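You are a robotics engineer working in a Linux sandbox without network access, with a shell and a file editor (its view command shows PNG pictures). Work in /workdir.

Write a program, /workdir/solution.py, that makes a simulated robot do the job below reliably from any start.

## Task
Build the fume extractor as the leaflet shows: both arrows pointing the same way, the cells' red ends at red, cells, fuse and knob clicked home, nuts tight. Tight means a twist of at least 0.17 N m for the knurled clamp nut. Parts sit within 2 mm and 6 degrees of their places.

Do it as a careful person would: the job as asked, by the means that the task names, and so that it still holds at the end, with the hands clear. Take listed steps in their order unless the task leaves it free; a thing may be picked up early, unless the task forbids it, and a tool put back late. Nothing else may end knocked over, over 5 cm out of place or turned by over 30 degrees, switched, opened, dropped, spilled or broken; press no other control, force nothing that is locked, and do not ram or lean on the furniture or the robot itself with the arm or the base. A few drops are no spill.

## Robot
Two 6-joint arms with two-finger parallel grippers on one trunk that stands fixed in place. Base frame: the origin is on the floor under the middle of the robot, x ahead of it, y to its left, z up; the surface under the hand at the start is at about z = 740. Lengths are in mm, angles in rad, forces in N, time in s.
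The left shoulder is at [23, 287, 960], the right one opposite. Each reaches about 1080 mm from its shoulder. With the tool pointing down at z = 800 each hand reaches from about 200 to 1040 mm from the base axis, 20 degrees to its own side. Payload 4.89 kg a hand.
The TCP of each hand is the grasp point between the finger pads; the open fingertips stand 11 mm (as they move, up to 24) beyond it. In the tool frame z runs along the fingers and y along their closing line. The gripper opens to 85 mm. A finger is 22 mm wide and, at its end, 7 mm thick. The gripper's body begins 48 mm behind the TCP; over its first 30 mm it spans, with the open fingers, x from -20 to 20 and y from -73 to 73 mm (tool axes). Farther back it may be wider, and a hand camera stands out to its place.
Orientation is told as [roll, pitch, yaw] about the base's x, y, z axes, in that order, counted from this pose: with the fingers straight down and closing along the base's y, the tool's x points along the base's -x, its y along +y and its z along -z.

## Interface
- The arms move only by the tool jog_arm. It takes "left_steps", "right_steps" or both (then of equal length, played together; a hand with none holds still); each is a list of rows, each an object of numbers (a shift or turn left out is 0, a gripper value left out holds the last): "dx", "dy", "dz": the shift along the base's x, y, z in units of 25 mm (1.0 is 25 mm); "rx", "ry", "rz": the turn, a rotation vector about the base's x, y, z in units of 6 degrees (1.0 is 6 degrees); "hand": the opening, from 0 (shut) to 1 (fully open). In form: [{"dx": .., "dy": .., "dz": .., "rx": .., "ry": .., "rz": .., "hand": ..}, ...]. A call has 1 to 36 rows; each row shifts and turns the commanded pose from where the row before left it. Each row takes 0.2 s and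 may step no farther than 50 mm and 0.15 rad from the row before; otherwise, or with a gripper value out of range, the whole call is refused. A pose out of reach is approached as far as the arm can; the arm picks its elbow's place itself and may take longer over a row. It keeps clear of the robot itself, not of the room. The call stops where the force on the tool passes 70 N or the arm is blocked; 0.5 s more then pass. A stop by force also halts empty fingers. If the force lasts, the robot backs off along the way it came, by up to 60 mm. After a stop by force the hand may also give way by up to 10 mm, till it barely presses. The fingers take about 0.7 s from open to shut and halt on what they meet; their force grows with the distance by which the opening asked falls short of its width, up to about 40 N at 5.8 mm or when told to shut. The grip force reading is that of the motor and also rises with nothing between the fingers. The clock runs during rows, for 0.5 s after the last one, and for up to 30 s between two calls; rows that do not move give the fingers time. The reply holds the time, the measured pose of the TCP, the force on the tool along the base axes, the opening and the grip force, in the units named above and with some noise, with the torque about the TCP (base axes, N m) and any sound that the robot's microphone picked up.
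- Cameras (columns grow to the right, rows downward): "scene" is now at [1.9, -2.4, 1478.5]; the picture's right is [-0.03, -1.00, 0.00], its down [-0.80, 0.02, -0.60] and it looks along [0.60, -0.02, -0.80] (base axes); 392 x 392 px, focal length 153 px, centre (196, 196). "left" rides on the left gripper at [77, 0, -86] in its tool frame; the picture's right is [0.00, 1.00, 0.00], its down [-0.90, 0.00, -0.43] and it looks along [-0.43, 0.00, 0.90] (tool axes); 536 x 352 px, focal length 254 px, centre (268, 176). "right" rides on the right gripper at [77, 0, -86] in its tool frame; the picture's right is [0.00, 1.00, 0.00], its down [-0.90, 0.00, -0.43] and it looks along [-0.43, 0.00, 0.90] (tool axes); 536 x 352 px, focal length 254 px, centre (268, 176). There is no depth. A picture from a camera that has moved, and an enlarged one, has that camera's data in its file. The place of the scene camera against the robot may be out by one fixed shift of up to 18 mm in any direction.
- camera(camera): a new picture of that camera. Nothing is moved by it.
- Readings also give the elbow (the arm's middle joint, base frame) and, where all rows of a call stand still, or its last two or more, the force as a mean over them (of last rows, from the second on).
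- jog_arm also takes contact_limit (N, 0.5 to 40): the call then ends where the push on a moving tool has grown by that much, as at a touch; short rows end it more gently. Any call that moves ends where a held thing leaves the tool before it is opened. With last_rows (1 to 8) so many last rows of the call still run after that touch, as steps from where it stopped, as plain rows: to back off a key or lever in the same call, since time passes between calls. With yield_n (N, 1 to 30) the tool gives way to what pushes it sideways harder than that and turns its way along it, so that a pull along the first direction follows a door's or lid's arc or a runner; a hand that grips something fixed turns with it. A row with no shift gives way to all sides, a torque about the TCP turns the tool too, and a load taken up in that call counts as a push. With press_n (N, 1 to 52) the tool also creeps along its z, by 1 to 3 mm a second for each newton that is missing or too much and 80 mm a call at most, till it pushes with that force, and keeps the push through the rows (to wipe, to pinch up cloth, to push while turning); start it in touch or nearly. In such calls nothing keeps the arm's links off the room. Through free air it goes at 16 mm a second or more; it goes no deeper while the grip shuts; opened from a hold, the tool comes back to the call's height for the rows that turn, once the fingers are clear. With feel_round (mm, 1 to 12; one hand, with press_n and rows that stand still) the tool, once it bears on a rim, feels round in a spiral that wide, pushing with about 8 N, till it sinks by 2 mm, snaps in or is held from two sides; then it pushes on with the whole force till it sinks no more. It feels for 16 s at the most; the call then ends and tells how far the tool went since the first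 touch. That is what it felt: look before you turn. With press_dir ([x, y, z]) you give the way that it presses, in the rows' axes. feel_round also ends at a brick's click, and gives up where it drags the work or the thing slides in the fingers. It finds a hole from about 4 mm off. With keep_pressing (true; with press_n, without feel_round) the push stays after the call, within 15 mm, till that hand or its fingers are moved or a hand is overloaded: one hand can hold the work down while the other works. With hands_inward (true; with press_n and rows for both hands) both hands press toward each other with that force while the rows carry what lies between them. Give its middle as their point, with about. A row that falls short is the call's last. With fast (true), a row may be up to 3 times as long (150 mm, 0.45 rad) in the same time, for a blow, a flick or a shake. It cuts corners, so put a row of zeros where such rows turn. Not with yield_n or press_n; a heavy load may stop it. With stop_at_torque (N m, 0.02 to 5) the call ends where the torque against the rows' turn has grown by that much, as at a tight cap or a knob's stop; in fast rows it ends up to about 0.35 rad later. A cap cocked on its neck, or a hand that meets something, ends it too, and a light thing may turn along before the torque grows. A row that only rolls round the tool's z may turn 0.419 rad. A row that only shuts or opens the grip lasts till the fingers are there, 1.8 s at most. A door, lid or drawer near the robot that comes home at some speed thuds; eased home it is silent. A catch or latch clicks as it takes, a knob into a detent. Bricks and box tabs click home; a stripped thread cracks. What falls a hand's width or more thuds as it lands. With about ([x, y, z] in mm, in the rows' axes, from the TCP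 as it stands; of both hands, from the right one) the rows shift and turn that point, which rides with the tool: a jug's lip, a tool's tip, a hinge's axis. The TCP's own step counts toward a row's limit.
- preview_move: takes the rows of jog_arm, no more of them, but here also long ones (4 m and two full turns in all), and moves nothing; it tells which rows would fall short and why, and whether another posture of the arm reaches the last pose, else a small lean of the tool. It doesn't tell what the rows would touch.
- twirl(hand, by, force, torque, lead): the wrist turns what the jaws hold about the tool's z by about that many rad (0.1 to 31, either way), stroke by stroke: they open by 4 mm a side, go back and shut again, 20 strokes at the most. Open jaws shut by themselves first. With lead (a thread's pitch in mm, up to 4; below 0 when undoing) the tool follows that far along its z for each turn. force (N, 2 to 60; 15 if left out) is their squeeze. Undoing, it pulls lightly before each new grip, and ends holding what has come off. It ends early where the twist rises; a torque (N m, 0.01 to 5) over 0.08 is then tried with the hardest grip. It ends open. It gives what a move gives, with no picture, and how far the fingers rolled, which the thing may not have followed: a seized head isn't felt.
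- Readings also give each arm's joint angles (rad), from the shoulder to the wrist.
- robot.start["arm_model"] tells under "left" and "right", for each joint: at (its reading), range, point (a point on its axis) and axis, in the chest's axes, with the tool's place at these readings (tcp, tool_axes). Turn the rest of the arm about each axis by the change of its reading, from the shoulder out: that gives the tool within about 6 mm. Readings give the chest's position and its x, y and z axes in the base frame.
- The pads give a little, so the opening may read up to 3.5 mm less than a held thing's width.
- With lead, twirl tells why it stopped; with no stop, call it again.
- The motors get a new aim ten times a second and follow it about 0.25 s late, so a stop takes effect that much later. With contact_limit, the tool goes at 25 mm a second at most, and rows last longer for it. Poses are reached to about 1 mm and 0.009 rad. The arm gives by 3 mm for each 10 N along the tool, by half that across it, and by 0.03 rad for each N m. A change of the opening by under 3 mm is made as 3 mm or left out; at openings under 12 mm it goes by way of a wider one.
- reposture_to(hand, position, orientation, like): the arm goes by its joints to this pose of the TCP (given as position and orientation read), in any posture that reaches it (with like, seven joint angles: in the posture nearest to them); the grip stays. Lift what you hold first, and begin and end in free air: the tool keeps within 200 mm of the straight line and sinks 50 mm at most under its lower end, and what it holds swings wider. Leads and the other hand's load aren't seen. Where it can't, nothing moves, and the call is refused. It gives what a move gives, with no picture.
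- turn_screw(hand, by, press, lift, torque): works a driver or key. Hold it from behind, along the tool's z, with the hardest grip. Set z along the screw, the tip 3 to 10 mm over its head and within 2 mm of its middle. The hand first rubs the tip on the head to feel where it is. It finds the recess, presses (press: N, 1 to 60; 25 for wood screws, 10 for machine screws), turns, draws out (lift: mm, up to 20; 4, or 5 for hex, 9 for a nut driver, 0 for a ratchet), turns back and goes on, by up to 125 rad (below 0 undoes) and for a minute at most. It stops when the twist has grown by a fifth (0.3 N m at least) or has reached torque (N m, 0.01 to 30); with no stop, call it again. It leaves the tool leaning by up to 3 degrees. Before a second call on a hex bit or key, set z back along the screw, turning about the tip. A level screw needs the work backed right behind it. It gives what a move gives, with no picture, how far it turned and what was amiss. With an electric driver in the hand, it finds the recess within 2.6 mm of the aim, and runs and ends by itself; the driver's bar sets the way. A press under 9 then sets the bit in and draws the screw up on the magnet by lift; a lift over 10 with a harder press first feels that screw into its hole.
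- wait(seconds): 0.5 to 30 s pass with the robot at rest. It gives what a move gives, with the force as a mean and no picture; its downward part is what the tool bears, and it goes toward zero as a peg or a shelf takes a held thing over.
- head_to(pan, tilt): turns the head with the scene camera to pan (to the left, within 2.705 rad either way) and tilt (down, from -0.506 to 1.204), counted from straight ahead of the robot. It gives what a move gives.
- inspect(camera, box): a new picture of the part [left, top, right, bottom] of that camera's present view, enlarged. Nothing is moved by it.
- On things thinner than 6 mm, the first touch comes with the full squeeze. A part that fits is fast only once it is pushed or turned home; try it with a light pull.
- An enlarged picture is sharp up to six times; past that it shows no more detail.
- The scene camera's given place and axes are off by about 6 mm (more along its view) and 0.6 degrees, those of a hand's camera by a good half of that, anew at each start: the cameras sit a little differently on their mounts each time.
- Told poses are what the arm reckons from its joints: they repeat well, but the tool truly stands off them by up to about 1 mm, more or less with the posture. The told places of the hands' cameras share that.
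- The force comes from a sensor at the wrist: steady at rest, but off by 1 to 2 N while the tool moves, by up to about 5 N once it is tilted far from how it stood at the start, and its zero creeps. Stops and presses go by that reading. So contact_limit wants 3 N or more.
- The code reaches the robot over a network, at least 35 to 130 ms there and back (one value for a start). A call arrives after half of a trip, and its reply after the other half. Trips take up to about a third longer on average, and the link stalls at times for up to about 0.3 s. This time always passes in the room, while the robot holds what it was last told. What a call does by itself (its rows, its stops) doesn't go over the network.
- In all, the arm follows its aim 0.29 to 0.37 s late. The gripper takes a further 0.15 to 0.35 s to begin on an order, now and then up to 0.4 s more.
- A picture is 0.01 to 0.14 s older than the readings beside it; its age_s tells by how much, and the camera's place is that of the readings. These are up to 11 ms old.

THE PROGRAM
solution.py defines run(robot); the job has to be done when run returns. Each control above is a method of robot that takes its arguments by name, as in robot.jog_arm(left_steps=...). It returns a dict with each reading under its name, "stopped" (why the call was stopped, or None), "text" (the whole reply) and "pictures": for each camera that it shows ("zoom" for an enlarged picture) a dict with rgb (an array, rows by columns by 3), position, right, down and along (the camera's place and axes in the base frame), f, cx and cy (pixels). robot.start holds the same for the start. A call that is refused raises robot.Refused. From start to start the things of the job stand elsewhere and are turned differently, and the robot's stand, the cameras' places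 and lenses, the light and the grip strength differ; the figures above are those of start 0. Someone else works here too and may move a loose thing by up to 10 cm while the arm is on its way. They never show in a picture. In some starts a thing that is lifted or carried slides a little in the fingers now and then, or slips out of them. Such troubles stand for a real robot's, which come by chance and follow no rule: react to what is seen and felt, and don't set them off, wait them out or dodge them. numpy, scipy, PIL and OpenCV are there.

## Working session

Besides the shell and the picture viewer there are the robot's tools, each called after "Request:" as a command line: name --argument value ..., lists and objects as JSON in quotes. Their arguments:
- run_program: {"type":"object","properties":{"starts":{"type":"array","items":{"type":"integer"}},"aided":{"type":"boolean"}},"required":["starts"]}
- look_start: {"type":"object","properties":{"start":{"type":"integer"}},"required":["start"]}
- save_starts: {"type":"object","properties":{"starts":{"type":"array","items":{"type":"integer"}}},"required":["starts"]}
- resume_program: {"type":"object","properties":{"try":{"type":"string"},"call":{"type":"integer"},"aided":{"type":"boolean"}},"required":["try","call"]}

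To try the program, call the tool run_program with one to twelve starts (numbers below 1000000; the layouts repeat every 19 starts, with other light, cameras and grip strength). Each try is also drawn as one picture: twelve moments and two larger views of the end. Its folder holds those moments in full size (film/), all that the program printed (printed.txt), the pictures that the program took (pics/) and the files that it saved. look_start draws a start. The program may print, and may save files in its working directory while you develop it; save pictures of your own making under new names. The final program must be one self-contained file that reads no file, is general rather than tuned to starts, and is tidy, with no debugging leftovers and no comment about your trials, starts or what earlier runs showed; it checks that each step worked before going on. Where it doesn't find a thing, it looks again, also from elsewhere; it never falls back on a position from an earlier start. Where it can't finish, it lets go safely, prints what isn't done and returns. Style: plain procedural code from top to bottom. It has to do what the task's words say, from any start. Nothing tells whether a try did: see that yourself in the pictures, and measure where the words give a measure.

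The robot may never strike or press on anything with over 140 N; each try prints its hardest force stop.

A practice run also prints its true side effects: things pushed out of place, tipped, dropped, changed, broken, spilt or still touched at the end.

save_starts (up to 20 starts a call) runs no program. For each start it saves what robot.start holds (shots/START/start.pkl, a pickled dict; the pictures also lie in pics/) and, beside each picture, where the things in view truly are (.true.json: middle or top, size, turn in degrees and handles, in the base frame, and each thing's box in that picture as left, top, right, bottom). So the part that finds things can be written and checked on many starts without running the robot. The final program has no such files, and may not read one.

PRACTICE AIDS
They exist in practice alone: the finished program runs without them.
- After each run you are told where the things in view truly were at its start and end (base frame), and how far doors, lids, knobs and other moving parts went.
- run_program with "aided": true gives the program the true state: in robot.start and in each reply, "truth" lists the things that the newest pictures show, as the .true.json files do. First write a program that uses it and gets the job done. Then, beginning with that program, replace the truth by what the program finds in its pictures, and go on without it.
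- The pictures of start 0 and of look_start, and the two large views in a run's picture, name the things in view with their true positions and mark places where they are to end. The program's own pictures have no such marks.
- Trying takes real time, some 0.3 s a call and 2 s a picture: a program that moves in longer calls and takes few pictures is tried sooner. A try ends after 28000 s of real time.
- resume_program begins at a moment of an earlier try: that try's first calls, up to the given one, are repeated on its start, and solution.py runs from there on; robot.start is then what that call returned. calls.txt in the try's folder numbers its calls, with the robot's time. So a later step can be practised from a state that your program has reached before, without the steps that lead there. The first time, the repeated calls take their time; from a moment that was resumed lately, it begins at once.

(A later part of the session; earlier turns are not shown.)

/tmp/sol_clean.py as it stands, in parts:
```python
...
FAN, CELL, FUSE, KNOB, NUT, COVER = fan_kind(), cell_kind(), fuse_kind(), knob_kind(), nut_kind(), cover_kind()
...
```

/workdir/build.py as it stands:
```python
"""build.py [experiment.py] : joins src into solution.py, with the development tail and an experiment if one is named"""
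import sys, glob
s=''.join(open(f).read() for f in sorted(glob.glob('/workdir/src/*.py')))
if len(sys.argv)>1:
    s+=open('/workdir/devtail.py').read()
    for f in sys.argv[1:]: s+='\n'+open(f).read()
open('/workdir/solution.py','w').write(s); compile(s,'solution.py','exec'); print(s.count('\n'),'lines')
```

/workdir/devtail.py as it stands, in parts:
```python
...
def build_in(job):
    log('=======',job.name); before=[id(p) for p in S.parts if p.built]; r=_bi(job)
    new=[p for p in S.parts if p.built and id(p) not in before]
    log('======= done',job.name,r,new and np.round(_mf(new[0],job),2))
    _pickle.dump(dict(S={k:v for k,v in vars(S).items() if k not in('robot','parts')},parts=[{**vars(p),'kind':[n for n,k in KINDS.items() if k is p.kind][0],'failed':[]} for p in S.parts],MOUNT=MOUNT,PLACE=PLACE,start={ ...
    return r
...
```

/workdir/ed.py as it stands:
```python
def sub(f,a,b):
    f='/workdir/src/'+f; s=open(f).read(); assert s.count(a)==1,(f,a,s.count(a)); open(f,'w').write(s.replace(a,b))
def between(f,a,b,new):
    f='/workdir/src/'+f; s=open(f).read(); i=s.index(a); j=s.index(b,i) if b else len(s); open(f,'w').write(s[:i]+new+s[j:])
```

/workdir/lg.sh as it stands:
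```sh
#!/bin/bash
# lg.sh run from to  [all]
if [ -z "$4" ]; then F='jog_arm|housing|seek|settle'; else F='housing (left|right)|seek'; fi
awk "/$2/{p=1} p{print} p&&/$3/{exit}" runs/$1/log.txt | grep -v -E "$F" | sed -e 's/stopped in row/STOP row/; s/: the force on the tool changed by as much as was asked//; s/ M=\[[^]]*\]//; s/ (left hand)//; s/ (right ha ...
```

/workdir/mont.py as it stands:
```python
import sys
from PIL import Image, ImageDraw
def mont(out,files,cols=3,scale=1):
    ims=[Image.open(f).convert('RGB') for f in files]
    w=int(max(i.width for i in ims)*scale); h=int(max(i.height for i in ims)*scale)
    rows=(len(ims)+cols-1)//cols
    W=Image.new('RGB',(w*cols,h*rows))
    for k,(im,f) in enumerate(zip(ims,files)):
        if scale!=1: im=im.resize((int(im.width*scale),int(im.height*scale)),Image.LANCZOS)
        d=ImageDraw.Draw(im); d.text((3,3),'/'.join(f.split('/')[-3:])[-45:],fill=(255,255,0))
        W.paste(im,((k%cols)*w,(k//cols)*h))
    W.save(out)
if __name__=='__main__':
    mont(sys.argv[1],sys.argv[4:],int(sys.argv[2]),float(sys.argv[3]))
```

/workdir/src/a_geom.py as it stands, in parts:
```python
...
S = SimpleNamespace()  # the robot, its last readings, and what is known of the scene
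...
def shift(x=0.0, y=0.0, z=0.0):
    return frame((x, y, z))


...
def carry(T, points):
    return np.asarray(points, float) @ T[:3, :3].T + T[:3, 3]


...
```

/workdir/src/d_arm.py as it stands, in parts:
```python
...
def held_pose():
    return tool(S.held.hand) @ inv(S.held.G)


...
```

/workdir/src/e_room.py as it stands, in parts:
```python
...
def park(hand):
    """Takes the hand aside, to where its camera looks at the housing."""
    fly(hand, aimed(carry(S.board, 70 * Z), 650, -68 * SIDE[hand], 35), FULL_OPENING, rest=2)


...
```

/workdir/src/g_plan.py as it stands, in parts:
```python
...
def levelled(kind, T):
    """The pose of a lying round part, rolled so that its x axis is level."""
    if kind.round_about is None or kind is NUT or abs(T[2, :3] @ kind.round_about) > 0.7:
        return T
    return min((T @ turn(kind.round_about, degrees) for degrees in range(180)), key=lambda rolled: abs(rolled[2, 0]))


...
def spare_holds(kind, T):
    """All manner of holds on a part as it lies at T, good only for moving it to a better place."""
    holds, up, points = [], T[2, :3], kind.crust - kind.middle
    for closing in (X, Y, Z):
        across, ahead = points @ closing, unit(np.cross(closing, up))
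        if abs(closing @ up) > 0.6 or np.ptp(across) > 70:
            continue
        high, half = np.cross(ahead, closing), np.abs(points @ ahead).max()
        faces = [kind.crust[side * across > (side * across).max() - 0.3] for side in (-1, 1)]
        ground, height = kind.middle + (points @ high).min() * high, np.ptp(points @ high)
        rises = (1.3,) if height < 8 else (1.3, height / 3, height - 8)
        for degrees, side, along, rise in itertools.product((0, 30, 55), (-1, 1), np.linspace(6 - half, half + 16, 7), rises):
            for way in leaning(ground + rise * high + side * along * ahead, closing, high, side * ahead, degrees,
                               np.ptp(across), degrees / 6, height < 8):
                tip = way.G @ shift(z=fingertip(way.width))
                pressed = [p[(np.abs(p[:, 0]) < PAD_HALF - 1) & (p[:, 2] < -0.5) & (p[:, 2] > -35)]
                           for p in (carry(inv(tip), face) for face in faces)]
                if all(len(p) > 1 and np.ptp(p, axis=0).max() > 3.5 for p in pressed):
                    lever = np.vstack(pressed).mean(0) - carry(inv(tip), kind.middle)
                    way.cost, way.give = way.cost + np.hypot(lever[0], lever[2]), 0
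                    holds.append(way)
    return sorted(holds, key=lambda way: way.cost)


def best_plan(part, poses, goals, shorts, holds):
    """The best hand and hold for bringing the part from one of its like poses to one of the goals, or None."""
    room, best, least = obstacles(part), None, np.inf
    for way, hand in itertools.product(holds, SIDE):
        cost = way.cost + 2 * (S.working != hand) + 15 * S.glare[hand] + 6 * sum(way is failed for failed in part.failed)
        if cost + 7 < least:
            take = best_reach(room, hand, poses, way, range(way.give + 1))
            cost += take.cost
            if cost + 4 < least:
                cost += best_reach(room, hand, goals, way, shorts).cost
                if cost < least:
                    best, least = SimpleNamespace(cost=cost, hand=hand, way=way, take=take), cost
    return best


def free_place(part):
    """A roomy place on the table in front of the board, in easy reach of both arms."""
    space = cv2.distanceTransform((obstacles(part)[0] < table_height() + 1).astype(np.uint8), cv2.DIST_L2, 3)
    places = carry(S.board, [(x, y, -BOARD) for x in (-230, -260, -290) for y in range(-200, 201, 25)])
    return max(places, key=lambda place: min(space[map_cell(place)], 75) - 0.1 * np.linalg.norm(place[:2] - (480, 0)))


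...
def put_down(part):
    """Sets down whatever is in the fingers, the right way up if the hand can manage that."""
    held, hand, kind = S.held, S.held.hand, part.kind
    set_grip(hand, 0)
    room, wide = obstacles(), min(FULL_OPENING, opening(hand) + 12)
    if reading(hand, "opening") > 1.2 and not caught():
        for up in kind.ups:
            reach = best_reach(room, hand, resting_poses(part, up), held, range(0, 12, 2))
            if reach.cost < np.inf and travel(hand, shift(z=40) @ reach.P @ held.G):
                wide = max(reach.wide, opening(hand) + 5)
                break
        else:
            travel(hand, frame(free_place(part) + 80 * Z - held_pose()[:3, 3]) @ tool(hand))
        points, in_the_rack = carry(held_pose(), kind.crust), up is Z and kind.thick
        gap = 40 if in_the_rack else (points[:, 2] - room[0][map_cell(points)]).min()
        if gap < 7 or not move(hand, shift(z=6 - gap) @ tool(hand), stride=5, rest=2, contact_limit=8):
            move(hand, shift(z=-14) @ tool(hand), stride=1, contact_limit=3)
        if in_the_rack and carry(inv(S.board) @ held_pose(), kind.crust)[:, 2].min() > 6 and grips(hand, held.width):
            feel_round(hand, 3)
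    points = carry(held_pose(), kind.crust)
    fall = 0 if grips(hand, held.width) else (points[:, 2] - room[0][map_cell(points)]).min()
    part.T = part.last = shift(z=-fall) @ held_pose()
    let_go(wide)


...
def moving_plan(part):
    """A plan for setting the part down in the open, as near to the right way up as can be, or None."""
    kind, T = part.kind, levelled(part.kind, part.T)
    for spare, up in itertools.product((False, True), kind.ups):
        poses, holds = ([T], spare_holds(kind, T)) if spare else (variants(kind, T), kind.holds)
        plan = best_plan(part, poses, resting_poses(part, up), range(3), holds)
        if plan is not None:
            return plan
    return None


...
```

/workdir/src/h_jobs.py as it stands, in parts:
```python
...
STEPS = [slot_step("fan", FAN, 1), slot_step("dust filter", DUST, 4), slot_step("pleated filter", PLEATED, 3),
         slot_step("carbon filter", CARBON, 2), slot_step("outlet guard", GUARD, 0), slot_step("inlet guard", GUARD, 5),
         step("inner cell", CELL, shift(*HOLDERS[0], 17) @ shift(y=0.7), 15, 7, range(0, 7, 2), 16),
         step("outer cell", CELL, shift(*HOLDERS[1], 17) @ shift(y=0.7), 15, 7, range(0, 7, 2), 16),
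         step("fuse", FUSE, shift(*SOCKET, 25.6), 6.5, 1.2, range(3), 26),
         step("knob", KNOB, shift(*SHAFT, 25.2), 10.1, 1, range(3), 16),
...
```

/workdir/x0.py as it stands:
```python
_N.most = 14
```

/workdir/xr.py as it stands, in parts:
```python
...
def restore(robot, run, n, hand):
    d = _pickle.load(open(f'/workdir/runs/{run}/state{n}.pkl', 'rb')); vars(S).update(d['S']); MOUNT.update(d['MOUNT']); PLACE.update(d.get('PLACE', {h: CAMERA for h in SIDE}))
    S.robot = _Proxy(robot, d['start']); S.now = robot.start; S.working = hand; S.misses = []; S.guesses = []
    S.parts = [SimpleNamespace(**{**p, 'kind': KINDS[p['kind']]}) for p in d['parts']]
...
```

```bash
cd /workdir; cat xr.py; echo ------; cat x7.py; echo -----; cat st.py; echo ----; cat x6.py; echo ----; cat x8.py; python3 mont.py /tmp/m.jpg 1 0.8 runs/035_start84/o159*.jpg runs/035_start84/o165*.jpg
```

```text
class _Proxy:
    def __init__(s, r, start): s.r, s.start = r, start
    def __getattr__(s, n): return getattr(s.r, n)
def restore(robot, run, n, hand):
    d = _pickle.load(open(f'/workdir/runs/{run}/state{n}.pkl', 'rb')); vars(S).update(d['S']); MOUNT.update(d['MOUNT']); PLACE.update(d.get('PLACE', {h: CAMERA for h in SIDE}))
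    S.robot = _Proxy(robot, d['start']); S.now = robot.start; S.working = hand; S.misses = []; S.guesses = []
    S.parts = [SimpleNamespace(**{**p, 'kind': KINDS[p['kind']]}) for p in d['parts']]
_look = look_at
def look_at(part):
    views = _look(part); _N.looks = getattr(_N, 'looks', 0) + 1
    _pickle.dump(dict(views=[SimpleNamespace(**{**vars(v), 'smooth': None, 'maps': {}, 'blinds': [(None, T, m) for _, T, m in v.blinds]}) for v in views], T=part.T, jaws={h: jaws(h) for h in SIDE},
        kind=[n for n, k in KINDS.items() if k is part.kind][0], others=[([n for n, k in KINDS.items() if k is p.kind][0], p.T) for p in S.parts if p is not part and p.T is not None],
        S={k: getattr(S, k) for k in ('housing', 'board', 'gain')}, MOUNT=MOUNT), open(f'look{_N.looks:03d}.pkl', 'wb'))
    log('look', _N.looks)
    return views
------
def run(robot):
    st = _pickle.load(open('/workdir/runs/029_start84/state1.pkl', 'rb'))
    restore(robot, '029_start84', 1, 'left'); _N.most = 3
    for p in S.parts: p.failed = []
    job = STEPS[1]
    part = [p for p in S.parts if p.kind is DUST][0]
    global take
    _take = take
    def take(part, plan):      # a wrong yaw in the hold, to see whether feeling round gets the plate in
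        r = _take(part, plan)
        if S.held is not None: S.held.G = S.held.G @ turn(Z, BAD[0])
        return r
    try:
        BAD[0] = 1.3; print(build_in(job))
        BAD[0] = -1.3; print(build_in(STEPS[2]))
        BAD[0] = 0
        part = [p for p in S.parts if p.kind is CARBON][0]; study(part, 0.5)
        plan = best_plan(part, variants(CARBON, part.T), variants(CARBON, S.housing @ STEPS[3].seat), STEPS[3].shorts, CARBON.holds)
        take(part, plan); S.board = shift(x=1.8) @ S.board; put_down(part); S.board = shift(x=-1.8) @ S.board
        BAD[0] = 2; print(build_in(STEPS[3]))
    finally: print('t', round(S.now['time']), 'cpu', round(_time.process_time()), 'notes', ' '.join(_N.notes))
BAD = [0]
-----
exec(open("/workdir/plans.py").read().rsplit("if __"+"name__",1)[0])
def state(run,n):
    d=pickle.load(open(f'/workdir/runs/{run}/state{n}.pkl','rb')); vars(S).update(d['S']); S.robot=SimpleNamespace(start=d['start']); MOUNT.update(d['MOUNT'])
    S.parts=[SimpleNamespace(**{**p,'kind':KINDS[p['kind']]}) for p in d['parts']]
----
# practice: let go of chosen parts on the way, to try the recovery
_rng = np.random.default_rng(layout()); _N.budget = None; _N.drops = set(); _N.most = 12
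_call2 = call
def call(name, **a):
    if name == 'jog_arm' and _N.budget is not None and S.held is not None:
        key = S.held.hand + '_steps'; rows = a.get(key)
        if rows and ('contact_limit' in a or _N.budget < len(rows)):
            k = 0 if 'contact_limit' in a else _N.budget; _N.budget = None
            rows = [dict(r) for r in rows[:k + 2]] if 'contact_limit' not in a else [dict(STILL)]
            rows[max(0, len(rows) - 2)]['hand'] = min(1.0, (S.held.width + 16) / 85)
            _call2('jog_arm', **{key: rows}); o = _call2('jog_arm', **{key: [{'hand': 0.0}]})
            log('DROPPED', S.held.kind.name); _N.notes.append('DROP(' + S.held.kind.name + ')')
            return {**o, 'stopped': 'dropped'}
        if rows: _N.budget -= len(rows)
    return _call2(name, **a)
_put_in2 = put_in
def put_in(part, job):
    k = [j is job for j in STEPS].index(True)
    if k in _N.drops: _N.drops.discard(k); _N.budget = int(_rng.integers(1, 15))
    r = _put_in2(part, job); _N.budget = None
    return r
def practise(robot, drops, todo=range(13)):
    import cProfile
    pr = cProfile.Profile(); pr.enable()
    wake(robot); _N.drops = set(drops)
    try:
        if not get_ready(): return
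        S.parts = [SimpleNamespace(kind=job.kind, T=None, last=None, worth=0.0, built=False, failed=[]) for job in STEPS]
        print('FAILED', next((STEPS[k].name for k in todo if not build_in(STEPS[k])), None))
        park(S.working)
    finally:
        pr.disable(); pr.dump_stats('prof.out')
        print('t', round(S.now['time']), 'real', round(_time.time() - _N.t0), 'cpu', round(_time.process_time()), 'notes', ' '.join(n for n in _N.notes if not n.startswith(('fasten', 'put_down'))))
----
def run(robot):
    drops = set(_rng.choice(6, 2, replace=False).tolist()) | {int(_rng.choice([6, 7])), int(_rng.choice([8, 9])), 10, int(_rng.choice([11, 12]))}
    print('drops', sorted(drops)); practise(robot, drops)
```

View /tmp/m.jpg

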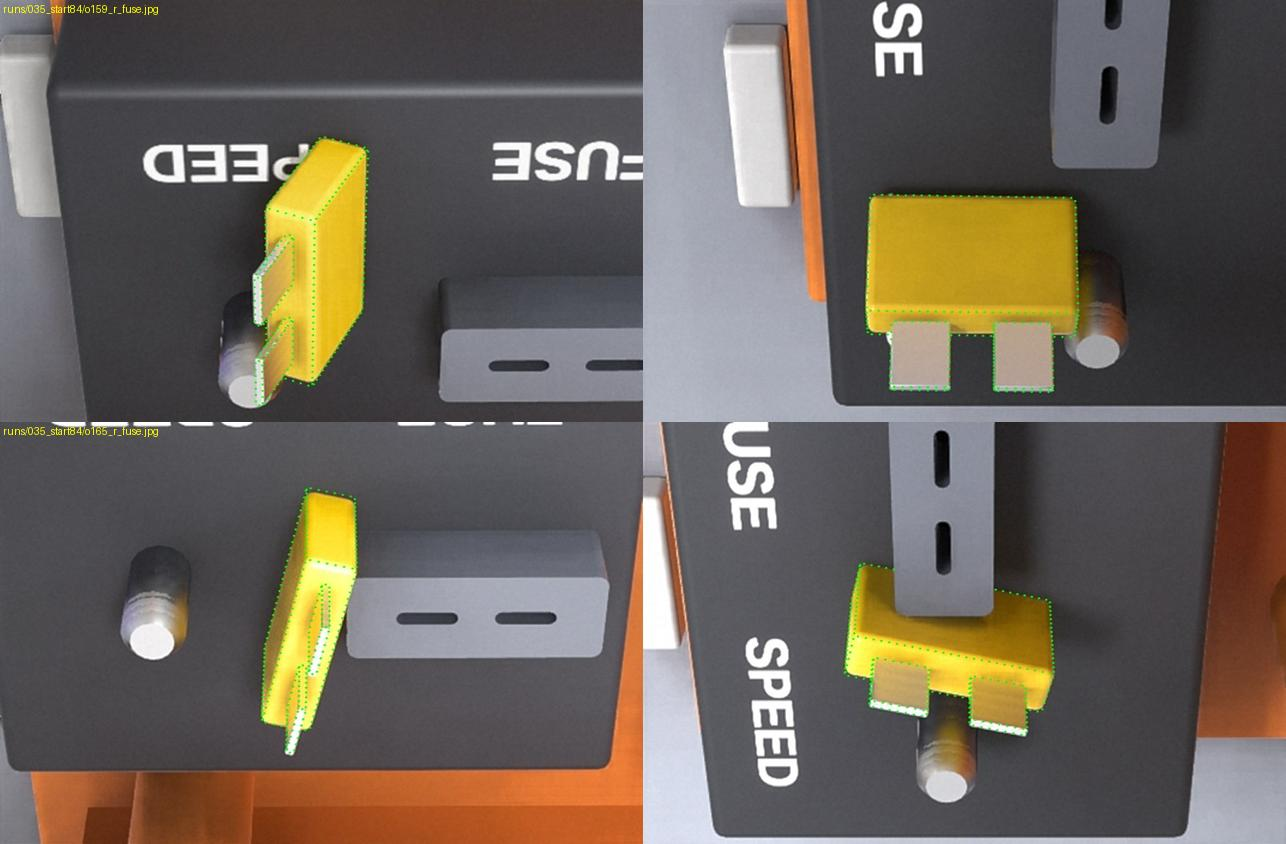

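```bash
cd /workdir; cat > /tmp/e.py <<'E'
exec(open('/workdir/ed.py').read())
sub('g_plan.py','''    """A plan for setting the part down in the open, as near to the right way up as can be, or None."""
    kind, T = part.kind, levelled(part.kind, part.T)
    for spare, up in itertools.product((False, True), kind.ups):
''','''    """A plan for setting the part down in the open, as near to the right way up as can be or else as it lies, or None."""
    kind, T = part.kind, levelled(part.kind, part.T)
    in_the_open = np.linalg.norm(free_place(part) - carry(T, kind.middle)) < 60
    for spare, up in [*itertools.product((False, True), kind.ups)] + ([] if in_the_open else [(True, T[2, :3])]):
''')
sub('g_plan.py','''        for up in kind.ups:
            reach''','''        for up in kind.ups + [held_pose()[2, :3]]:
            reach''')
E
python3 /tmp/e.py
cat > x7.py <<'E'
def run(robot):
    restore(robot, '035_start84', 8, 'right'); _N.most = 3
    for p in S.parts: p.failed = []
    part = [p for p in S.parts if p.kind is FUSE][0]
    part.T = part.last = S.board @ shift(-56, -30, 30)
    try:
        for job in STEPS[8:]: print(job.name, build_in(job))
        park(S.working)
    finally: print('t', round(S.now['time']), 'cpu', round(_time.process_time()), 'notes', ' '.join(_N.notes))
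E
python3 build.py xr.py x7.py; sed -n '455,462p' runs/035_start84/calls.txt | cut -c1-150
for s in 88 90 92; do echo == $s; grep -n -E "left the tool|heard.*thud|<< (take|put_in) False" runs/035_start$s/log.txt | cut -c1-220; done
```

```text
1928 lines
455 604.0 s jog_arm
456 605.5 s jog_arm
457 606.7 s jog_arm
458 609.0 s jog_arm
459 609.0 s inspect
460 612.6 s jog_arm
461 612.6 s inspect
462 625.1 s jog_arm
== 88
630:[ 566.3 c410]    jog_arm 4  r p=[-93.4 -58.5  50.3] o=[-0.1 29.9 -4.2] F=[-1.2, -1.0, -0.6] M=[0.12, -0.06, -0.09] w=0.0 g=18.1 stopped in row 4 (right hand): the held thing left the tool
631:[ 566.3 c410] << take False
== 90
1073:[1062.7 c684] << put_in False
== 92
```

Request:
resume_program --try "035_start84" --call 457

```text
start 84: the program ran to its end; ended at 1419 s after 357 calls; force stops 0; side effects: none; picture: runs/036_start84/film.png
truly, at the start (base frame, mm): wire guard middle [593.0, 105.0, 780.0], turned 0.0 degrees; dust filter middle [695.0, 105.0, 780.0], turned 0.0 degrees; pleated filter middle [785.0, 105.0, 780.0], turned 0.0 degrees; carbon filter middle [549.0, 105.0, 780.0], turned 0.0 degrees; fan insert middle [643.0, 105.0, 780.0], turned 0.0 degrees; wire guard middle [739.0, 105.0, 780.0], turned 0.0 degrees; duct cover middle [739.0, -215.0, 771.0], turned 0.0 degrees; lithium cell middle [636.0, -215.0, 763.0], turned -90.0 degrees; lithium cell middle [596.0, -215.0, 763.0], turned -90.0 degrees; knurled clamp nut middle [550.0, -320.0, 748.0], turned 16.0 degrees; flat fuse middle [530.0, -92.0, 752.0], turned 92.0 degrees; speed control knob middle [500.0, -113.0, 748.0], turned -35.0 degrees; teal t-shirt middle [618.0, -629.0, 786.0], its own corners (two of the hem, then the upper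 outer ends) [[519.0, -586.0, 742.0], [551.0, -604.0, 741.0], [521.0, -668.0, 770.0], [521.0, -654.0, 744.0]], the middle of its top edge [676.0, -650.0, 818.0], 12% lying open; yellow towel middle [661.0, 331.0, 762.0], its own corners [[713.0, 443.0, 747.0], [617.0, 430.0, 741.0], [600.0, 373.0, 749.0], [739.0, 239.0, 741.0]], 20% lying open; extractor housing middle [673.0, -55.0, 787.0], turned -90.0 degrees; extractor kit board middle [671.0, -55.0, 752.0], turned -90.0 degrees
truly, at the end (base frame, mm): wire guard middle [704.0, 9.0, 785.0], turned -90.0 degrees; dust filter middle [704.0, -9.0, 785.0], turned -90.0 degrees; pleated filter middle [704.0, -33.0, 785.0], turned -90.0 degrees; carbon filter middle [705.0, -59.0, 785.0], turned -90.0 degrees; fan insert middle [705.0, -90.0, 785.0], turned -90.0 degrees; wire guard middle [705.0, -118.0, 785.0], turned -90.0 degrees; duct cover middle [704.0, -54.0, 829.0], turned 90.0 degrees; lithium cell middle [645.0, -19.0, 768.0], turned -90.0 degrees; knurled clamp nut middle [665.0, -112.0, 828.0], turned -115.0 degrees; lithium cell middle [612.0, -19.0, 768.0], turned -90.0 degrees; knurled clamp nut middle [744.0, 4.0, 828.0], turned 162.0 degrees; flat fuse middle [623.0, -83.0, 786.0], turned -89.0 degrees; speed control knob middle [623.0, -113.0, 784.0], turned -99.0 degrees; teal t-shirt middle [618.0, -629.0, 786.0], its own corners (two of the hem, then the upper outer ends) [[519.0, -586.0, 742.0], [551.0, -604.0, 741.0], [521.0, -668.0, 770.0], [521.0, -654.0, 744.0]], the middle of its top edge [676.0, -650.0, 818.0], 12% lying open; yellow towel middle [661.0, 331.0, 762.0], its own corners [[713.0, 443.0, 747.0], [617.0, 430.0, 741.0], [600.0, 373.0, 749.0], [739.0, 239.0, 741.0]], 20% lying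 open
fuse True
knob True
cover True
near nut True
far nut True
t 1419 cpu 108 notes take(fuse) rearrange(fuse) take(fuse) rearrange(fuse) take(fuse) rearrange(fuse) survey(fuse) shove(fuse) rearrange(fuse) survey(fuse) take(fuse) rearrange(fuse) put_down(fuse) rearrange(fuse) fasten(fuse)
```

```bash
cd /workdir; W=200 ./lg.sh 036_start84 '======= fuse' '======= done fuse' all | grep -v -E "recognise|caught|plan fuse .* None" | head -150; ./lg.sh 035_start90 '======= near nut' '======= done far' all | grep -B14 -A6 "put_in False"
```

```text
[ 606.7 c0] ======= fuse
[ 606.7 c0] >> study fuse
[ 609.1 c1]    jog_arm 7  r p=[-60.1 -30.6 110.9] o=[  0.  -14.8  -0.1] F=[-0.2, -0.5, -0.3] w=11.9 g=0.1 
[ 612.8 c3]    jog_arm 14  r p=[-55.8 -24.8 111.1] o=[  0.3 -15.3 -89.9] F=[0.3, -0.5, -0.3] w=11.9 g=0.1 
[ 612.8 c4] look 1
[ 612.8 c4] settle fuse w 0.09 sup 0.36 col 0.24 n 357 moved [ 0.41  1.85  1.84 10.66 -2.02  7.48] o001_fuse.jpg
[ 612.8 c4] << study True
[ 612.8 c4] >> rearrange fuse
[ 612.8 c4] plan fuse 0.4s cost 15.1 right hold 10/10 take 5.9 short 0 wide 17
[ 612.8 c4] >> take fuse
[ 627.5 c5]    jog_arm 13  r p=[-66.7 -72.3 111.2] o=[23.4  0.  -1.9] F=[-0.5, 0.3, -0.3] w=16.8 g=0.1 
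[ 630.1 c6]    jog_arm 10 {'cl': 10} r p=[-67.1 -70.   75.6] o=[23.3  0.1 -2. ] F=[-0.3, -0.2, 0.2] w=16.8 g=0.0 
[ 630.1 c7] settle fuse w 0.87 sup 0.91 col 0.91 n 248 moved [ 0.3   0.09 -0.15 -0.36 -0.1  -0.98] o005_fuse.jpg
[ 631.0 c8]    jog_arm 1  r p=[-66.4 -68.8  70.1] o=[23.8  0.  -0.9] F=[-0.4, 0.4, 0.3] w=16.8 g=0.2 
[ 633.1 c9]    jog_arm 7 {'cl': 6} r p=[-66.8 -64.   57.9] o=[23.8  0.  -1. ] F=[-1.0, -0.4, -0.5] w=16.8 g=0.2 
[ 634.3 c10]    jog_arm 1  r p=[-66.8 -63.9  57.9] o=[23.8  0.  -1. ] F=[-0.9, 0.1, -0.4] w=0.7 g=29.2 
[ 635.5 c11]    jog_arm 1  r p=[-66.8 -63.9  57.9] o=[23.8  0.  -0.9] F=[-0.8, -0.1, -0.6] w=16.8 g=0.1 
[ 636.8 c12]    jog_arm 3  r p=[-66.8 -69.9  70.6] o=[23.9  0.  -1. ] F=[-0.8, 0.4, -0.7] w=16.8 g=0.1 
[ 636.8 c12] << take False
[ 636.8 c12] << rearrange True
[ 636.8 c12] >> study fuse
[ 637.9 c13]    jog_arm 1  r p=[-66.7 -69.6  85.5] o=[23.8  0.  -1. ] F=[-0.2, 0.3, -0.5] w=16.8 g=0.1 
[ 639.7 c14]    jog_arm 6  r p=[-64.8 -52.6 106.9] o=[  0.4 -15.    0.3] F=[-0.6, -0.8, -0.8] w=16.8 g=0.0 
[ 643.4 c16]    jog_arm 14  r p=[-61.6 -49.5 107.3] o=[  0.  -15.1 -90.3] F=[0.9, -0.6, -0.2] w=16.8 g=0.1 
[ 643.4 c17] look 2
[ 643.4 c17] settle fuse w 0.88 sup 0.91 col 0.94 n 437 moved [ 0.3  -0.04 -0.06  0.33 -0.7  -0.36] o006_fuse.jpg
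[ 643.4 c17] << study True
[ 643.4 c17] >> rearrange fuse
[ 643.4 c17] plan fuse 0.4s cost 14.7 right hold 10/10 take 5.4 short 0 wide 17
[ 643.4 c17] >> take fuse
[ 650.6 c18]    jog_arm 13  r p=[-66.8 -71.3 110.1] o=[24.2 -0.2 -1.3] F=[-0.6, -0.3, -0.5] w=16.8 g=0.1 
[ 653.1 c19]    jog_arm 9 {'cl': 10} r p=[-66.7 -71.4  76. ] o=[24.3  0.4 -1.9] F=[-0.7, 0.2, 0.0] w=16.8 g=0.1 
[ 653.1 c20] settle fuse w 0.89 sup 0.93 col 0.91 n 249 moved [ 0.52  0.35 -0.22 -0.27 -0.13 -0.69] o009_fuse.jpg
[ 654.0 c21]    jog_arm 1  r p=[-66.6 -71.   69.3] o=[24.2 -0.1 -0.9] F=[-0.5, -0.1, 0.5] w=16.8 g=0.1 
[ 656.0 c22]    jog_arm 7 {'cl': 6} r p=[-66.5 -63.1  57.3] o=[24.7 -0.2 -0.8] F=[-0.4, -0.2, 0.0] w=16.8 g=0.1 
[ 657.2 c23]    jog_arm 1  r p=[-66.5 -63.   57.5] o=[24.7 -0.2 -0.8] F=[-0.6, 0.3, 0.5] w=0.7 g=29.1 
[ 658.7 c24]    jog_arm 1  r p=[-66.5 -63.1  57.4] o=[24.7 -0.2 -0.8] F=[-0.6, 0.0, -0.1] w=16.8 g=0.1 
[ 659.7 c25]    jog_arm 2  r p=[-66.8 -69.   70.2] o=[24.8 -0.2 -0.9] F=[-0.6, -0.1, -0.5] w=16.8 g=0.1 
[ 659.7 c25] << take False
[ 659.7 c25] << rearrange True
[ 659.7 c25] >> study fuse
[ 660.9 c26]    jog_arm 1  r p=[-66.8 -69.2  85.2] o=[24.7 -0.2 -0.9] F=[-0.1, 0.0, -0.5] w=16.8 g=0.1 
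[ 662.7 c27]    jog_arm 6  r p=[-65.5 -53.4 107.5] o=[  0.  -14.6   0.3] F=[-0.7, -0.9, -0.4] w=16.8 g=0.2 
[ 666.3 c29]    jog_arm 14  r p=[-60.4 -49.1 105.6] o=[  0.  -15.4 -90.1] F=[0.3, -0.2, -0.3] w=16.8 g=0.0 
[ 666.3 c30] look 3
[ 666.3 c30] settle fuse w 0.85 sup 0.90 col 0.89 n 437 moved [ 1.21  0.03  0.55 -0.88 -7.42 -1.53] o010_fuse.jpg
[ 666.3 c30] << study True
[ 666.3 c30] >> rearrange fuse
[ 666.3 c30] plan fuse 0.6s cost 17.7 right hold 10/10 take 7.5 short 0 wide 17
[ 666.3 c30] >> take fuse
[ 674.0 c31]    jog_arm 14  r p=[-66.  -77.7 107.2] o=[31.5 -0.1  0.4] F=[-0.9, 0.2, -0.2] w=16.8 g=0.1 
[ 676.5 c32]    jog_arm 9 {'cl': 10} r p=[-66.7 -76.8  72. ] o=[32.1  0.5 -0.2] F=[-1.0, -0.1, -0.3] w=16.8 g=0.0 
[ 676.5 c33] settle fuse w 0.87 sup 0.91 col 0.91 n 205 moved [ 0.51  0.13 -0.29 -0.2  -0.02 -0.37] o013_fuse.jpg
[ 677.4 c34]    jog_arm 1  r p=[-65.9 -74.5  67.8] o=[31.5 -0.1  0.5] F=[-0.3, 0.4, -0.2] w=16.8 g=0.0 
[ 679.4 c35]    jog_arm 7 {'cl': 6} r p=[-66.6 -67.   55.2] o=[31.5 -0.1  0.5] F=[-0.7, -0.1, 0.1] w=16.8 g=0.1 
[ 680.6 c36]    jog_arm 1  r p=[-66.7 -67.2  55.6] o=[32.  -0.2  0.5] F=[-0.9, 0.0, 1.5] w=0.7 g=29.8 
[ 681.7 c37]    jog_arm 1  r p=[-66.7 -67.3  54.3] o=[32.  -0.2  0.5] F=[-0.6, -0.1, 0.4] w=16.8 g=0.0 
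[ 682.7 c38]    jog_arm 2  r p=[-66.6 -74.3  67. ] o=[32.  -0.3  0.5] F=[-0.5, 0.2, -0.5] w=16.8 g=0.1 
[ 682.7 c38] << take False
[ 682.7 c38] << rearrange True
[ 682.7 c38] >> survey fuse
[ 686.0 c39]    jog_arm 13  r p=[   5.4 -184.3  274.9] o=[-0.2 10.1 70. ] F=[0.4, 0.1, 0.2] w=84.7 g=0.0 
[ 697.3 c51]    jog_arm 11  r p=[-124.4    0.4  274.2] o=[-0.2 10.3  0.1] F=[0.5, 0.2, -0.5] w=84.7 g=0.0 
[ 701.6 c55]    jog_arm 11  r p=[  6.  185.5 273.9] o=[  0.3   9.9 -69.9] F=[0.1, 0.3, 0.1] w=84.7 g=0.2 
[ 701.6 c58] << survey None
[ 701.6 c58] >> study fuse
[ 706.9 c59]    jog_arm 12  r p=[-64.8 -56.4 113.2] o=[  0.2 -15.2  -0.2] F=[-0.6, -0.7, -0.2] w=84.7 g=0.0 
[ 710.5 c61]    jog_arm 14  r p=[-60.3 -51.1 111.6] o=[ -0.2 -14.8 -89.7] F=[0.4, 0.2, -0.1] w=84.7 g=0.0 
[ 710.5 c62] look 4
[ 710.5 c62] settle fuse w 0.04 sup 0.33 col 0.11 n 369 moved [-2.33 -1.57  0.4  -3.19 10.89 -0.96] o024_fuse.jpg
[ 715.7 c63]    jog_arm 14  r p=[-65.8 -49.8 100.5] o=[  0.1 -15.2  -0.2] F=[-0.6, -0.4, 0.1] w=84.7 g=0.1 
[ 719.3 c65]    jog_arm 14  r p=[-61.1 -45.5 100.8] o=[  0.1 -15.1 -90.1] F=[0.1, -0.2, -0.1] w=84.7 g=0.0 
[ 719.3 c66] look 5
[ 719.3 c66] settle fuse w 0.73 sup 0.75 col 0.97 n 283 moved [ 0.49  0.05  0.08  1.07 -4.64 -0.83] o027_fuse.jpg
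[ 719.3 c66] << study True
[ 719.3 c66] >> rearrange fuse
[ 719.3 c66] >> shove fuse
[ 719.3 c66] << shove False
[ 719.3 c66] << rearrange False
[ 719.3 c66] >> survey fuse
[ 729.7 c67]    jog_arm 23  r p=[   5.8 -183.6  275.2] o=[-0.2 10.2 70. ] F=[0.3, 0.3, 0.3] w=84.7 g=0.0 
[ 748.4 c78]    jog_arm 11  r p=[-124.1   -0.2  274.3] o=[ 0.1 10.   0.2] F=[0.2, 0.1, -0.7] w=84.7 g=0.1 
[ 756.6 c83]    jog_arm 11  r p=[  5.3 185.2 274.1] o=[  0.1   9.9 -70.1] F=[0.3, 0.0, -0.5] w=84.7 g=0.0 
[ 756.6 c84] << survey None
[ 756.6 c84] >> study fuse
[ 760.1 c85]    jog_arm 12  r p=[-65.1 -52.8 106.1] o=[ -0.1 -15.    0. ] F=[-0.3, -0.7, -0.1] w=84.7 g=0.1 
[ 763.7 c87]    jog_arm 14  r p=[-59.8 -49.  104.5] o=[  0.  -14.8 -90.1] F=[0.5, -0.4, -0.5] w=84.7 g=0.0 
[ 763.7 c88] look 6
[ 763.7 c88] settle fuse w 0.85 sup 0.90 col 0.90 n 434 moved [-0.76  0.57 -0.84  0.27  0.83  2.18] o041_fuse.jpg
[ 763.7 c88] << study True
[ 763.7 c88] >> rearrange fuse
[ 763.7 c88] plan fuse 0.4s cost 18.4 right hold 10/10 take 7.8 short 0 wide 17
[ 763.7 c88] >> take fuse
[ 771.0 c89]    jog_arm 14  r p=[-67.2 -78.5 107.3] o=[34.4 -0.4 -0.7] F=[-0.9, 0.4, -0.3] w=16.4 g=0.1 
[ 773.7 c90]    jog_arm 10 {'cl': 10} r p=[-66.6 -78.8  70.8] o=[34.5  0.2 -0.8] F=[-1.1, 0.0, 0.2] w=16.4 g=0.1 
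[ 773.7 c91] settle fuse w 0.88 sup 0.92 col 0.91 n 247 moved [ 0.42 -0.07 -0.26 -0.71  0.06 -1.18] o044_fuse.jpg
[ 774.6 c92]    jog_arm 1  r p=[-66.7 -76.1  66.2] o=[34.4 -0.3  0.9] F=[-0.7, -0.1, 0.4] w=16.4 g=0.1 
[ 776.7 c93]    jog_arm 7 {'cl': 6} r p=[-65.3 -67.7  54.5] o=[34.5  0.2  0.9] F=[-0.8, 0.0, -0.1] w=16.4 g=0.0 
[ 778.1 c94]    jog_arm 1  r p=[-65.3 -67.8  54.8] o=[34.5  0.2  0.9] F=[-1.3, 0.1, 0.4] w=0.7 g=28.9 
[ 779.3 c95]    jog_arm 1  r p=[-65.3 -67.8  54.8] o=[34.5  0.2  0.9] F=[-0.9, 0.1, -0.4] w=16.8 g=0.0 
[ 780.4 c96]    jog_arm 2  r p=[-65.3 -75.8  66.2] o=[34.5  0.2  0.9] F=[-1.3, 0.4, 0.0] w=16.8 g=0.1 
[ 780.4 c96] << take False
[ 780.4 c96] << rearrange True
[ 780.4 c96] >> study fuse
[ 781.5 c97]    jog_arm 1  r p=[-65.6 -75.9  80.8] o=[34.5  0.2  0.9] F=[-0.9, 0.0, -0.4] w=16.8 g=0.1 
[ 783.6 c98]    jog_arm 7  r p=[-64.8 -52.5 106.9] o=[  0.2 -15.    0.2] F=[-0.8, -0.7, 0.0] w=16.8 g=0.1 
[ 787.2 c100]    jog_arm 14  r p=[-61.8 -50.1 106.1] o=[  0.  -15.1 -90. ] F=[0.6, -0.5, -0.1] w=16.8 g=0.0 
[ 787.2 c101] look 7
[ 787.2 c101] settle fuse w 0.22 sup 0.44 col 0.51 n 443 moved [ 2.11  0.86  1.39 -0.02  1.17 -0.56] o045_fuse.jpg
[ 792.5 c102]    jog_arm 14  r p=[-66.5 -56.4  99.4] o=[  0.  -15.   -0.1] F=[-1.2, -0.9, 0.0] w=16.8 g=0.1 
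[ 796.0 c104]    jog_arm 14  r p=[-62.  -52.5  99.6] o=[  0.1 -15.2 -90. ] F=[0.5, -0.6, 0.2] w=16.8 g=0.0 
[ 796.0 c105] look 8
[ 796.0 c105] settle fuse w 0.70 sup 0.87 col 0.65 n 391 moved [-0.13  0.04  0.13  0.12  1.05 -0.44] o048_fuse.jpg
[ 796.0 c105] << study True
[ 796.0 c105] >> rearrange fuse
[ 796.0 c105] plan fuse 0.1s cost 9.5 right hold 10/10 take 2.0 short 0 wide 31
[ 796.0 c105] >> take fuse
[ 801.7 c106]    jog_arm 12  r p=[-71.3 -57.2 104.6] o=[-0.1 -0.1  0.7] F=[0.7, 0.5, -0.4] w=30.8 g=0.0 
[ 804.1 c107]    jog_arm 9 {'cl': 10} r p=[-72.3 -57.1  69.9] o=[0.  0.4 0.6] F=[0.2, 0.3, -0.1] w=30.8 g=0.1 
[ 804.1 c108] settle fuse w 0.88 sup 0.91 col 0.92 n 217 moved [-0.02  0.03 -0.08 -0.17  0.01  0.06] o051_fuse.jpg
[ 805.0 c109]    jog_arm 1  r p=[-72.6 -57.1  63.2] o=[-0.1 -0.1  0.6] F=[0.1, 0.3, 0.1] w=30.8 g=0.0 
[ 807.1 c110]    jog_arm 7 {'cl': 8} r p=[-71.1 -56.6  51.6] o=[-0.1 -0.1  0.6] F=[-0.1, -0.1, -0.4] w=30.8 g=0.0 
[ 809.8 c111]    jog_arm 15 {'cl': 3} r p=[-70.7 -56.6  47.4] o=[0.  0.4 0.6] F=[0.1, -0.2, 0.3] w=30.8 g=0.0 STOP row 11
[ 810.9 c112]    jog_arm 2  r p=[-70.5 -56.4  48.3] o=[0.  0.4 0.6] F=[-0.1, -0.1, -0.1] w=30.8 g=0.0 
[ 812.3 c113]    jog_arm 1  r p=[-70.5 -56.4  48.4] o=[0.  0.4 0.6] F=[0.1, -0.2, -0.2] w=18.9 g=37.3 
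[ 814.1 c114]    jog_arm 6  r p=[-70.7 -56.6  53.5] o=[0.  0.4 0.6] F=[0.2, -0.1, -0.3] w=18.9 g=36.4 
[ 815.5 c115]    jog_arm 4  r p=[-70.7 -56.6  75.8] o=[0.  0.4 0.6] F=[0.1, 0.1, -0.1] w=18.9 g=36.6 
[ 815.5 c115] << take True
[ 815.5 c115] >> put_down fuse
[ 816.4 c116]    jog_arm 1  r p=[-70.7 -56.6  75.7] o=[0.  0.4 0.6] F=[0.1, 0.1, -0.2] w=18.9 g=37.0 
[ 818.3 c117]    jog_arm 6  r p=[-70.7 -56.8  80.7] o=[0.  0.4 0.6] F=[0.3, -0.2, -0.5] w=18.9 g=36.6 
[ 820.1 c118]    jog_arm 5  r p=[-237.3   54.7   53.6] o=[  0.1   0.3 -29.9] F=[-0.1, -0.5, 0.0] w=18.9 g=36.9 
[ 822.5 c119]    jog_arm 9 {'cl': 8} r p=[-236.9   54.8   19.7] o=[  0.1   0.3 -29.8] F=[0.2, 0.1, 0.3] w=18.9 g=36.3 
[ 824.8 c120]    jog_arm 14 {'cl': 3} r p=[-237.1   54.7   13.5] o=[  0.1   0.3 -29.8] F=[0.1, -0.2, 0.6] w=18.9 g=37.1 STOP row 9
[ 826.0 c121]    jog_arm 1  r p=[-237.1   54.7   13.5] o=[  0.    0.3 -29.8] F=[0.3, -0.2, 0.0] w=31.5 g=0.1 
[ 827.1 c122]    jog_arm 2  r p=[-237.1   54.7   27.5] o=[  0.1   0.3 -29.8] F=[0.2, 0.1, -0.4] w=31.5 g=0.0 
[ 827.1 c122] << put_down None
[ 827.1 c122] << rearrange True
[ 827.1 c122] >> study fuse
[ 828.2 c123]    jog_arm 1  r p=[-237.2   54.6   42.2] o=[  0.1   0.3 -29.8] F=[0.3, 0.0, -0.3] w=31.5 g=0.1 
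[ 830.2 c124]    jog_arm 7  r p=[-233.7   50.9   65.1] o=[ -0.1 -15.1  -0.3] F=[-0.3, -0.9, -0.3] w=31.5 g=0.1 
[ 833.9 c126]    jog_arm 14  r p=[-230.3   54.5   64.3] o=[  0.3 -15.  -90.1] F=[0.8, -0.5, 0.0] w=31.5 g=0.1 
[ 833.9 c127] look 9
[ 833.9 c127] settle fuse w 0.86 sup 0.90 col 0.91 n 444 moved [ 0.12  0.23 -0.2   0.67 -1.29  0.46] o052_fuse.jpg
[ 833.9 c127] << study True
[ 833.9 c127] plan fuse 0.1s cost 33.7 right hold 7/10 take 6.8 short 0 wide 31
[ 833.9 c127] >> take fuse
[ 840.1 c128]    jog_arm 20  r p=[-216.9   73.3   67.2] o=[ 0.2 37.8 61.1] F=[1.2, -0.3, -0.2] w=31.5 g=0.2 
[ 842.8 c129]    jog_arm 10 {'cl': 10} r p=[-216.4   72.6   32.2] o=[-0.1 38.4 60.8] F=[1.5, 0.0, 0.0] w=31.5 g=0.0 
[ 842.8 c130] settle fuse w 0.95 sup 0.97 col 0.95 n 180 moved [ 0.09 -0.12  0.38 -0.15 -0.    0.  ] o055_fuse.jpg
[1051.0 c675]    jog_arm 1  l p=[-164.7 -232.8   31.4] o=[   0.2    0.4 -116.9] F=[-0.2, -0.2, -0.1] w=35.6 g=0.1 
[1053.1 c676]    jog_arm 7 {'cl': 6} l p=[-165.  -233.2   18.6] o=[  -0.1   -0.3 -116.9] F=[-0.2, 0.6, 0.0] w=35.6 g=0.0 
[1054.6 c677]    jog_arm 1  l p=[-165.1 -233.3   18.6] o=[  -0.1   -0.3 -116.9] F=[-0.6, 0.2, -0.3] w=24.1 g=37.0 
[1054.6 c677] >> caught 
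[1054.6 c677] << caught False
[1056.0 c678]    jog_arm 4  l p=[-165.3 -233.2   40.8] o=[  -0.2   -0.3 -116.9] F=[-0.4, -0.2, 0.0] w=24.1 g=37.2 
[1056.0 c678] << take True
[1056.0 c678] >> put_in nut
[1057.7 c679]    jog_arm 4  l p=[-165.2 -233.4  145.5] o=[  -0.2   -0.3 -116.9] F=[0.0, -0.2, -0.5] w=24.1 g=36.8 
[1061.3 c680]    jog_arm 15  l p=[ 71.8  58.2 145.8] o=[-0.1 -0.5 -0.4] F=[-0.7, -0.4, -0.1] w=24.1 g=36.6 
[1062.7 c681]    jog_arm 4  l p=[ 72.1  57.7 120.7] o=[0.  0.  0.1] F=[-0.8, 0.1, 0.0] w=24.1 g=36.8 
[1062.7 c684] settle nut w 0.66 sup 0.67 col 0.97 n 159 moved [-0.03  0.21  0.1  -0.19 -0.01  0.  ] o223_nut.jpg
[1062.7 c684] settle nut w 0.73 sup 0.75 col 0.97 n 160 moved [-0.01  0.93  0.95  0.35 -0.08  0.03] o224_nut.jpg
[1062.7 c684] hold True change in tool [ 0.74 -0.05 -0.95 -0.08  0.35 -0.03]
[1062.7 c684] << put_in False
[1062.7 c684] >> put_down nut
[1064.2 c685]    jog_arm 1  l p=[ 71.7  57.2 120.7] o=[0.  0.  0.1] F=[-0.8, 0.3, 0.2] w=24.1 g=36.8 
[1064.2 c685] >> caught 
[1066.1 c686]    jog_arm 6  l p=[ 71.3  57.3 126. ] o=[0.  0.  0.1] F=[-0.6, -0.5, -0.2] w=24.1 g=36.5 
[1066.1 c686] << caught False
[1067.1 c687]    jog_arm 1  l p=[ 71.6  57.1 133.2] o=[0.  0.  0.1] F=[-0.7, -0.2, -0.2] w=24.1 g=36.6 
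```

```bash
cd /workdir; cat > /tmp/e.py <<'E'
exec(open('/workdir/ed.py').read())
sub('g_plan.py','''                    way.cost, way.give = way.cost + np.hypot(lever[0], lever[2]), 0
''','''                    shallow = max(0.0, 5 + np.vstack(pressed)[:, 2].min())
                    way.cost, way.give = way.cost + np.hypot(lever[0], lever[2]) + 3 * shallow, 0
''')
sub('g_plan.py','''        cost = way.cost + 2 * (S.working != hand) + 15 * S.glare[hand] + 6 * sum(way is failed for failed in part.failed)
''','''        cost = way.cost + 2 * (S.working != hand) + 15 * S.glare[hand]
        cost += sum(3 * (way is failed) + 3 * (way.width == failed.width) for failed in part.failed)
''')
E
python3 /tmp/e.py; python3 build.py x0.py
```

```text
1906 lines
```

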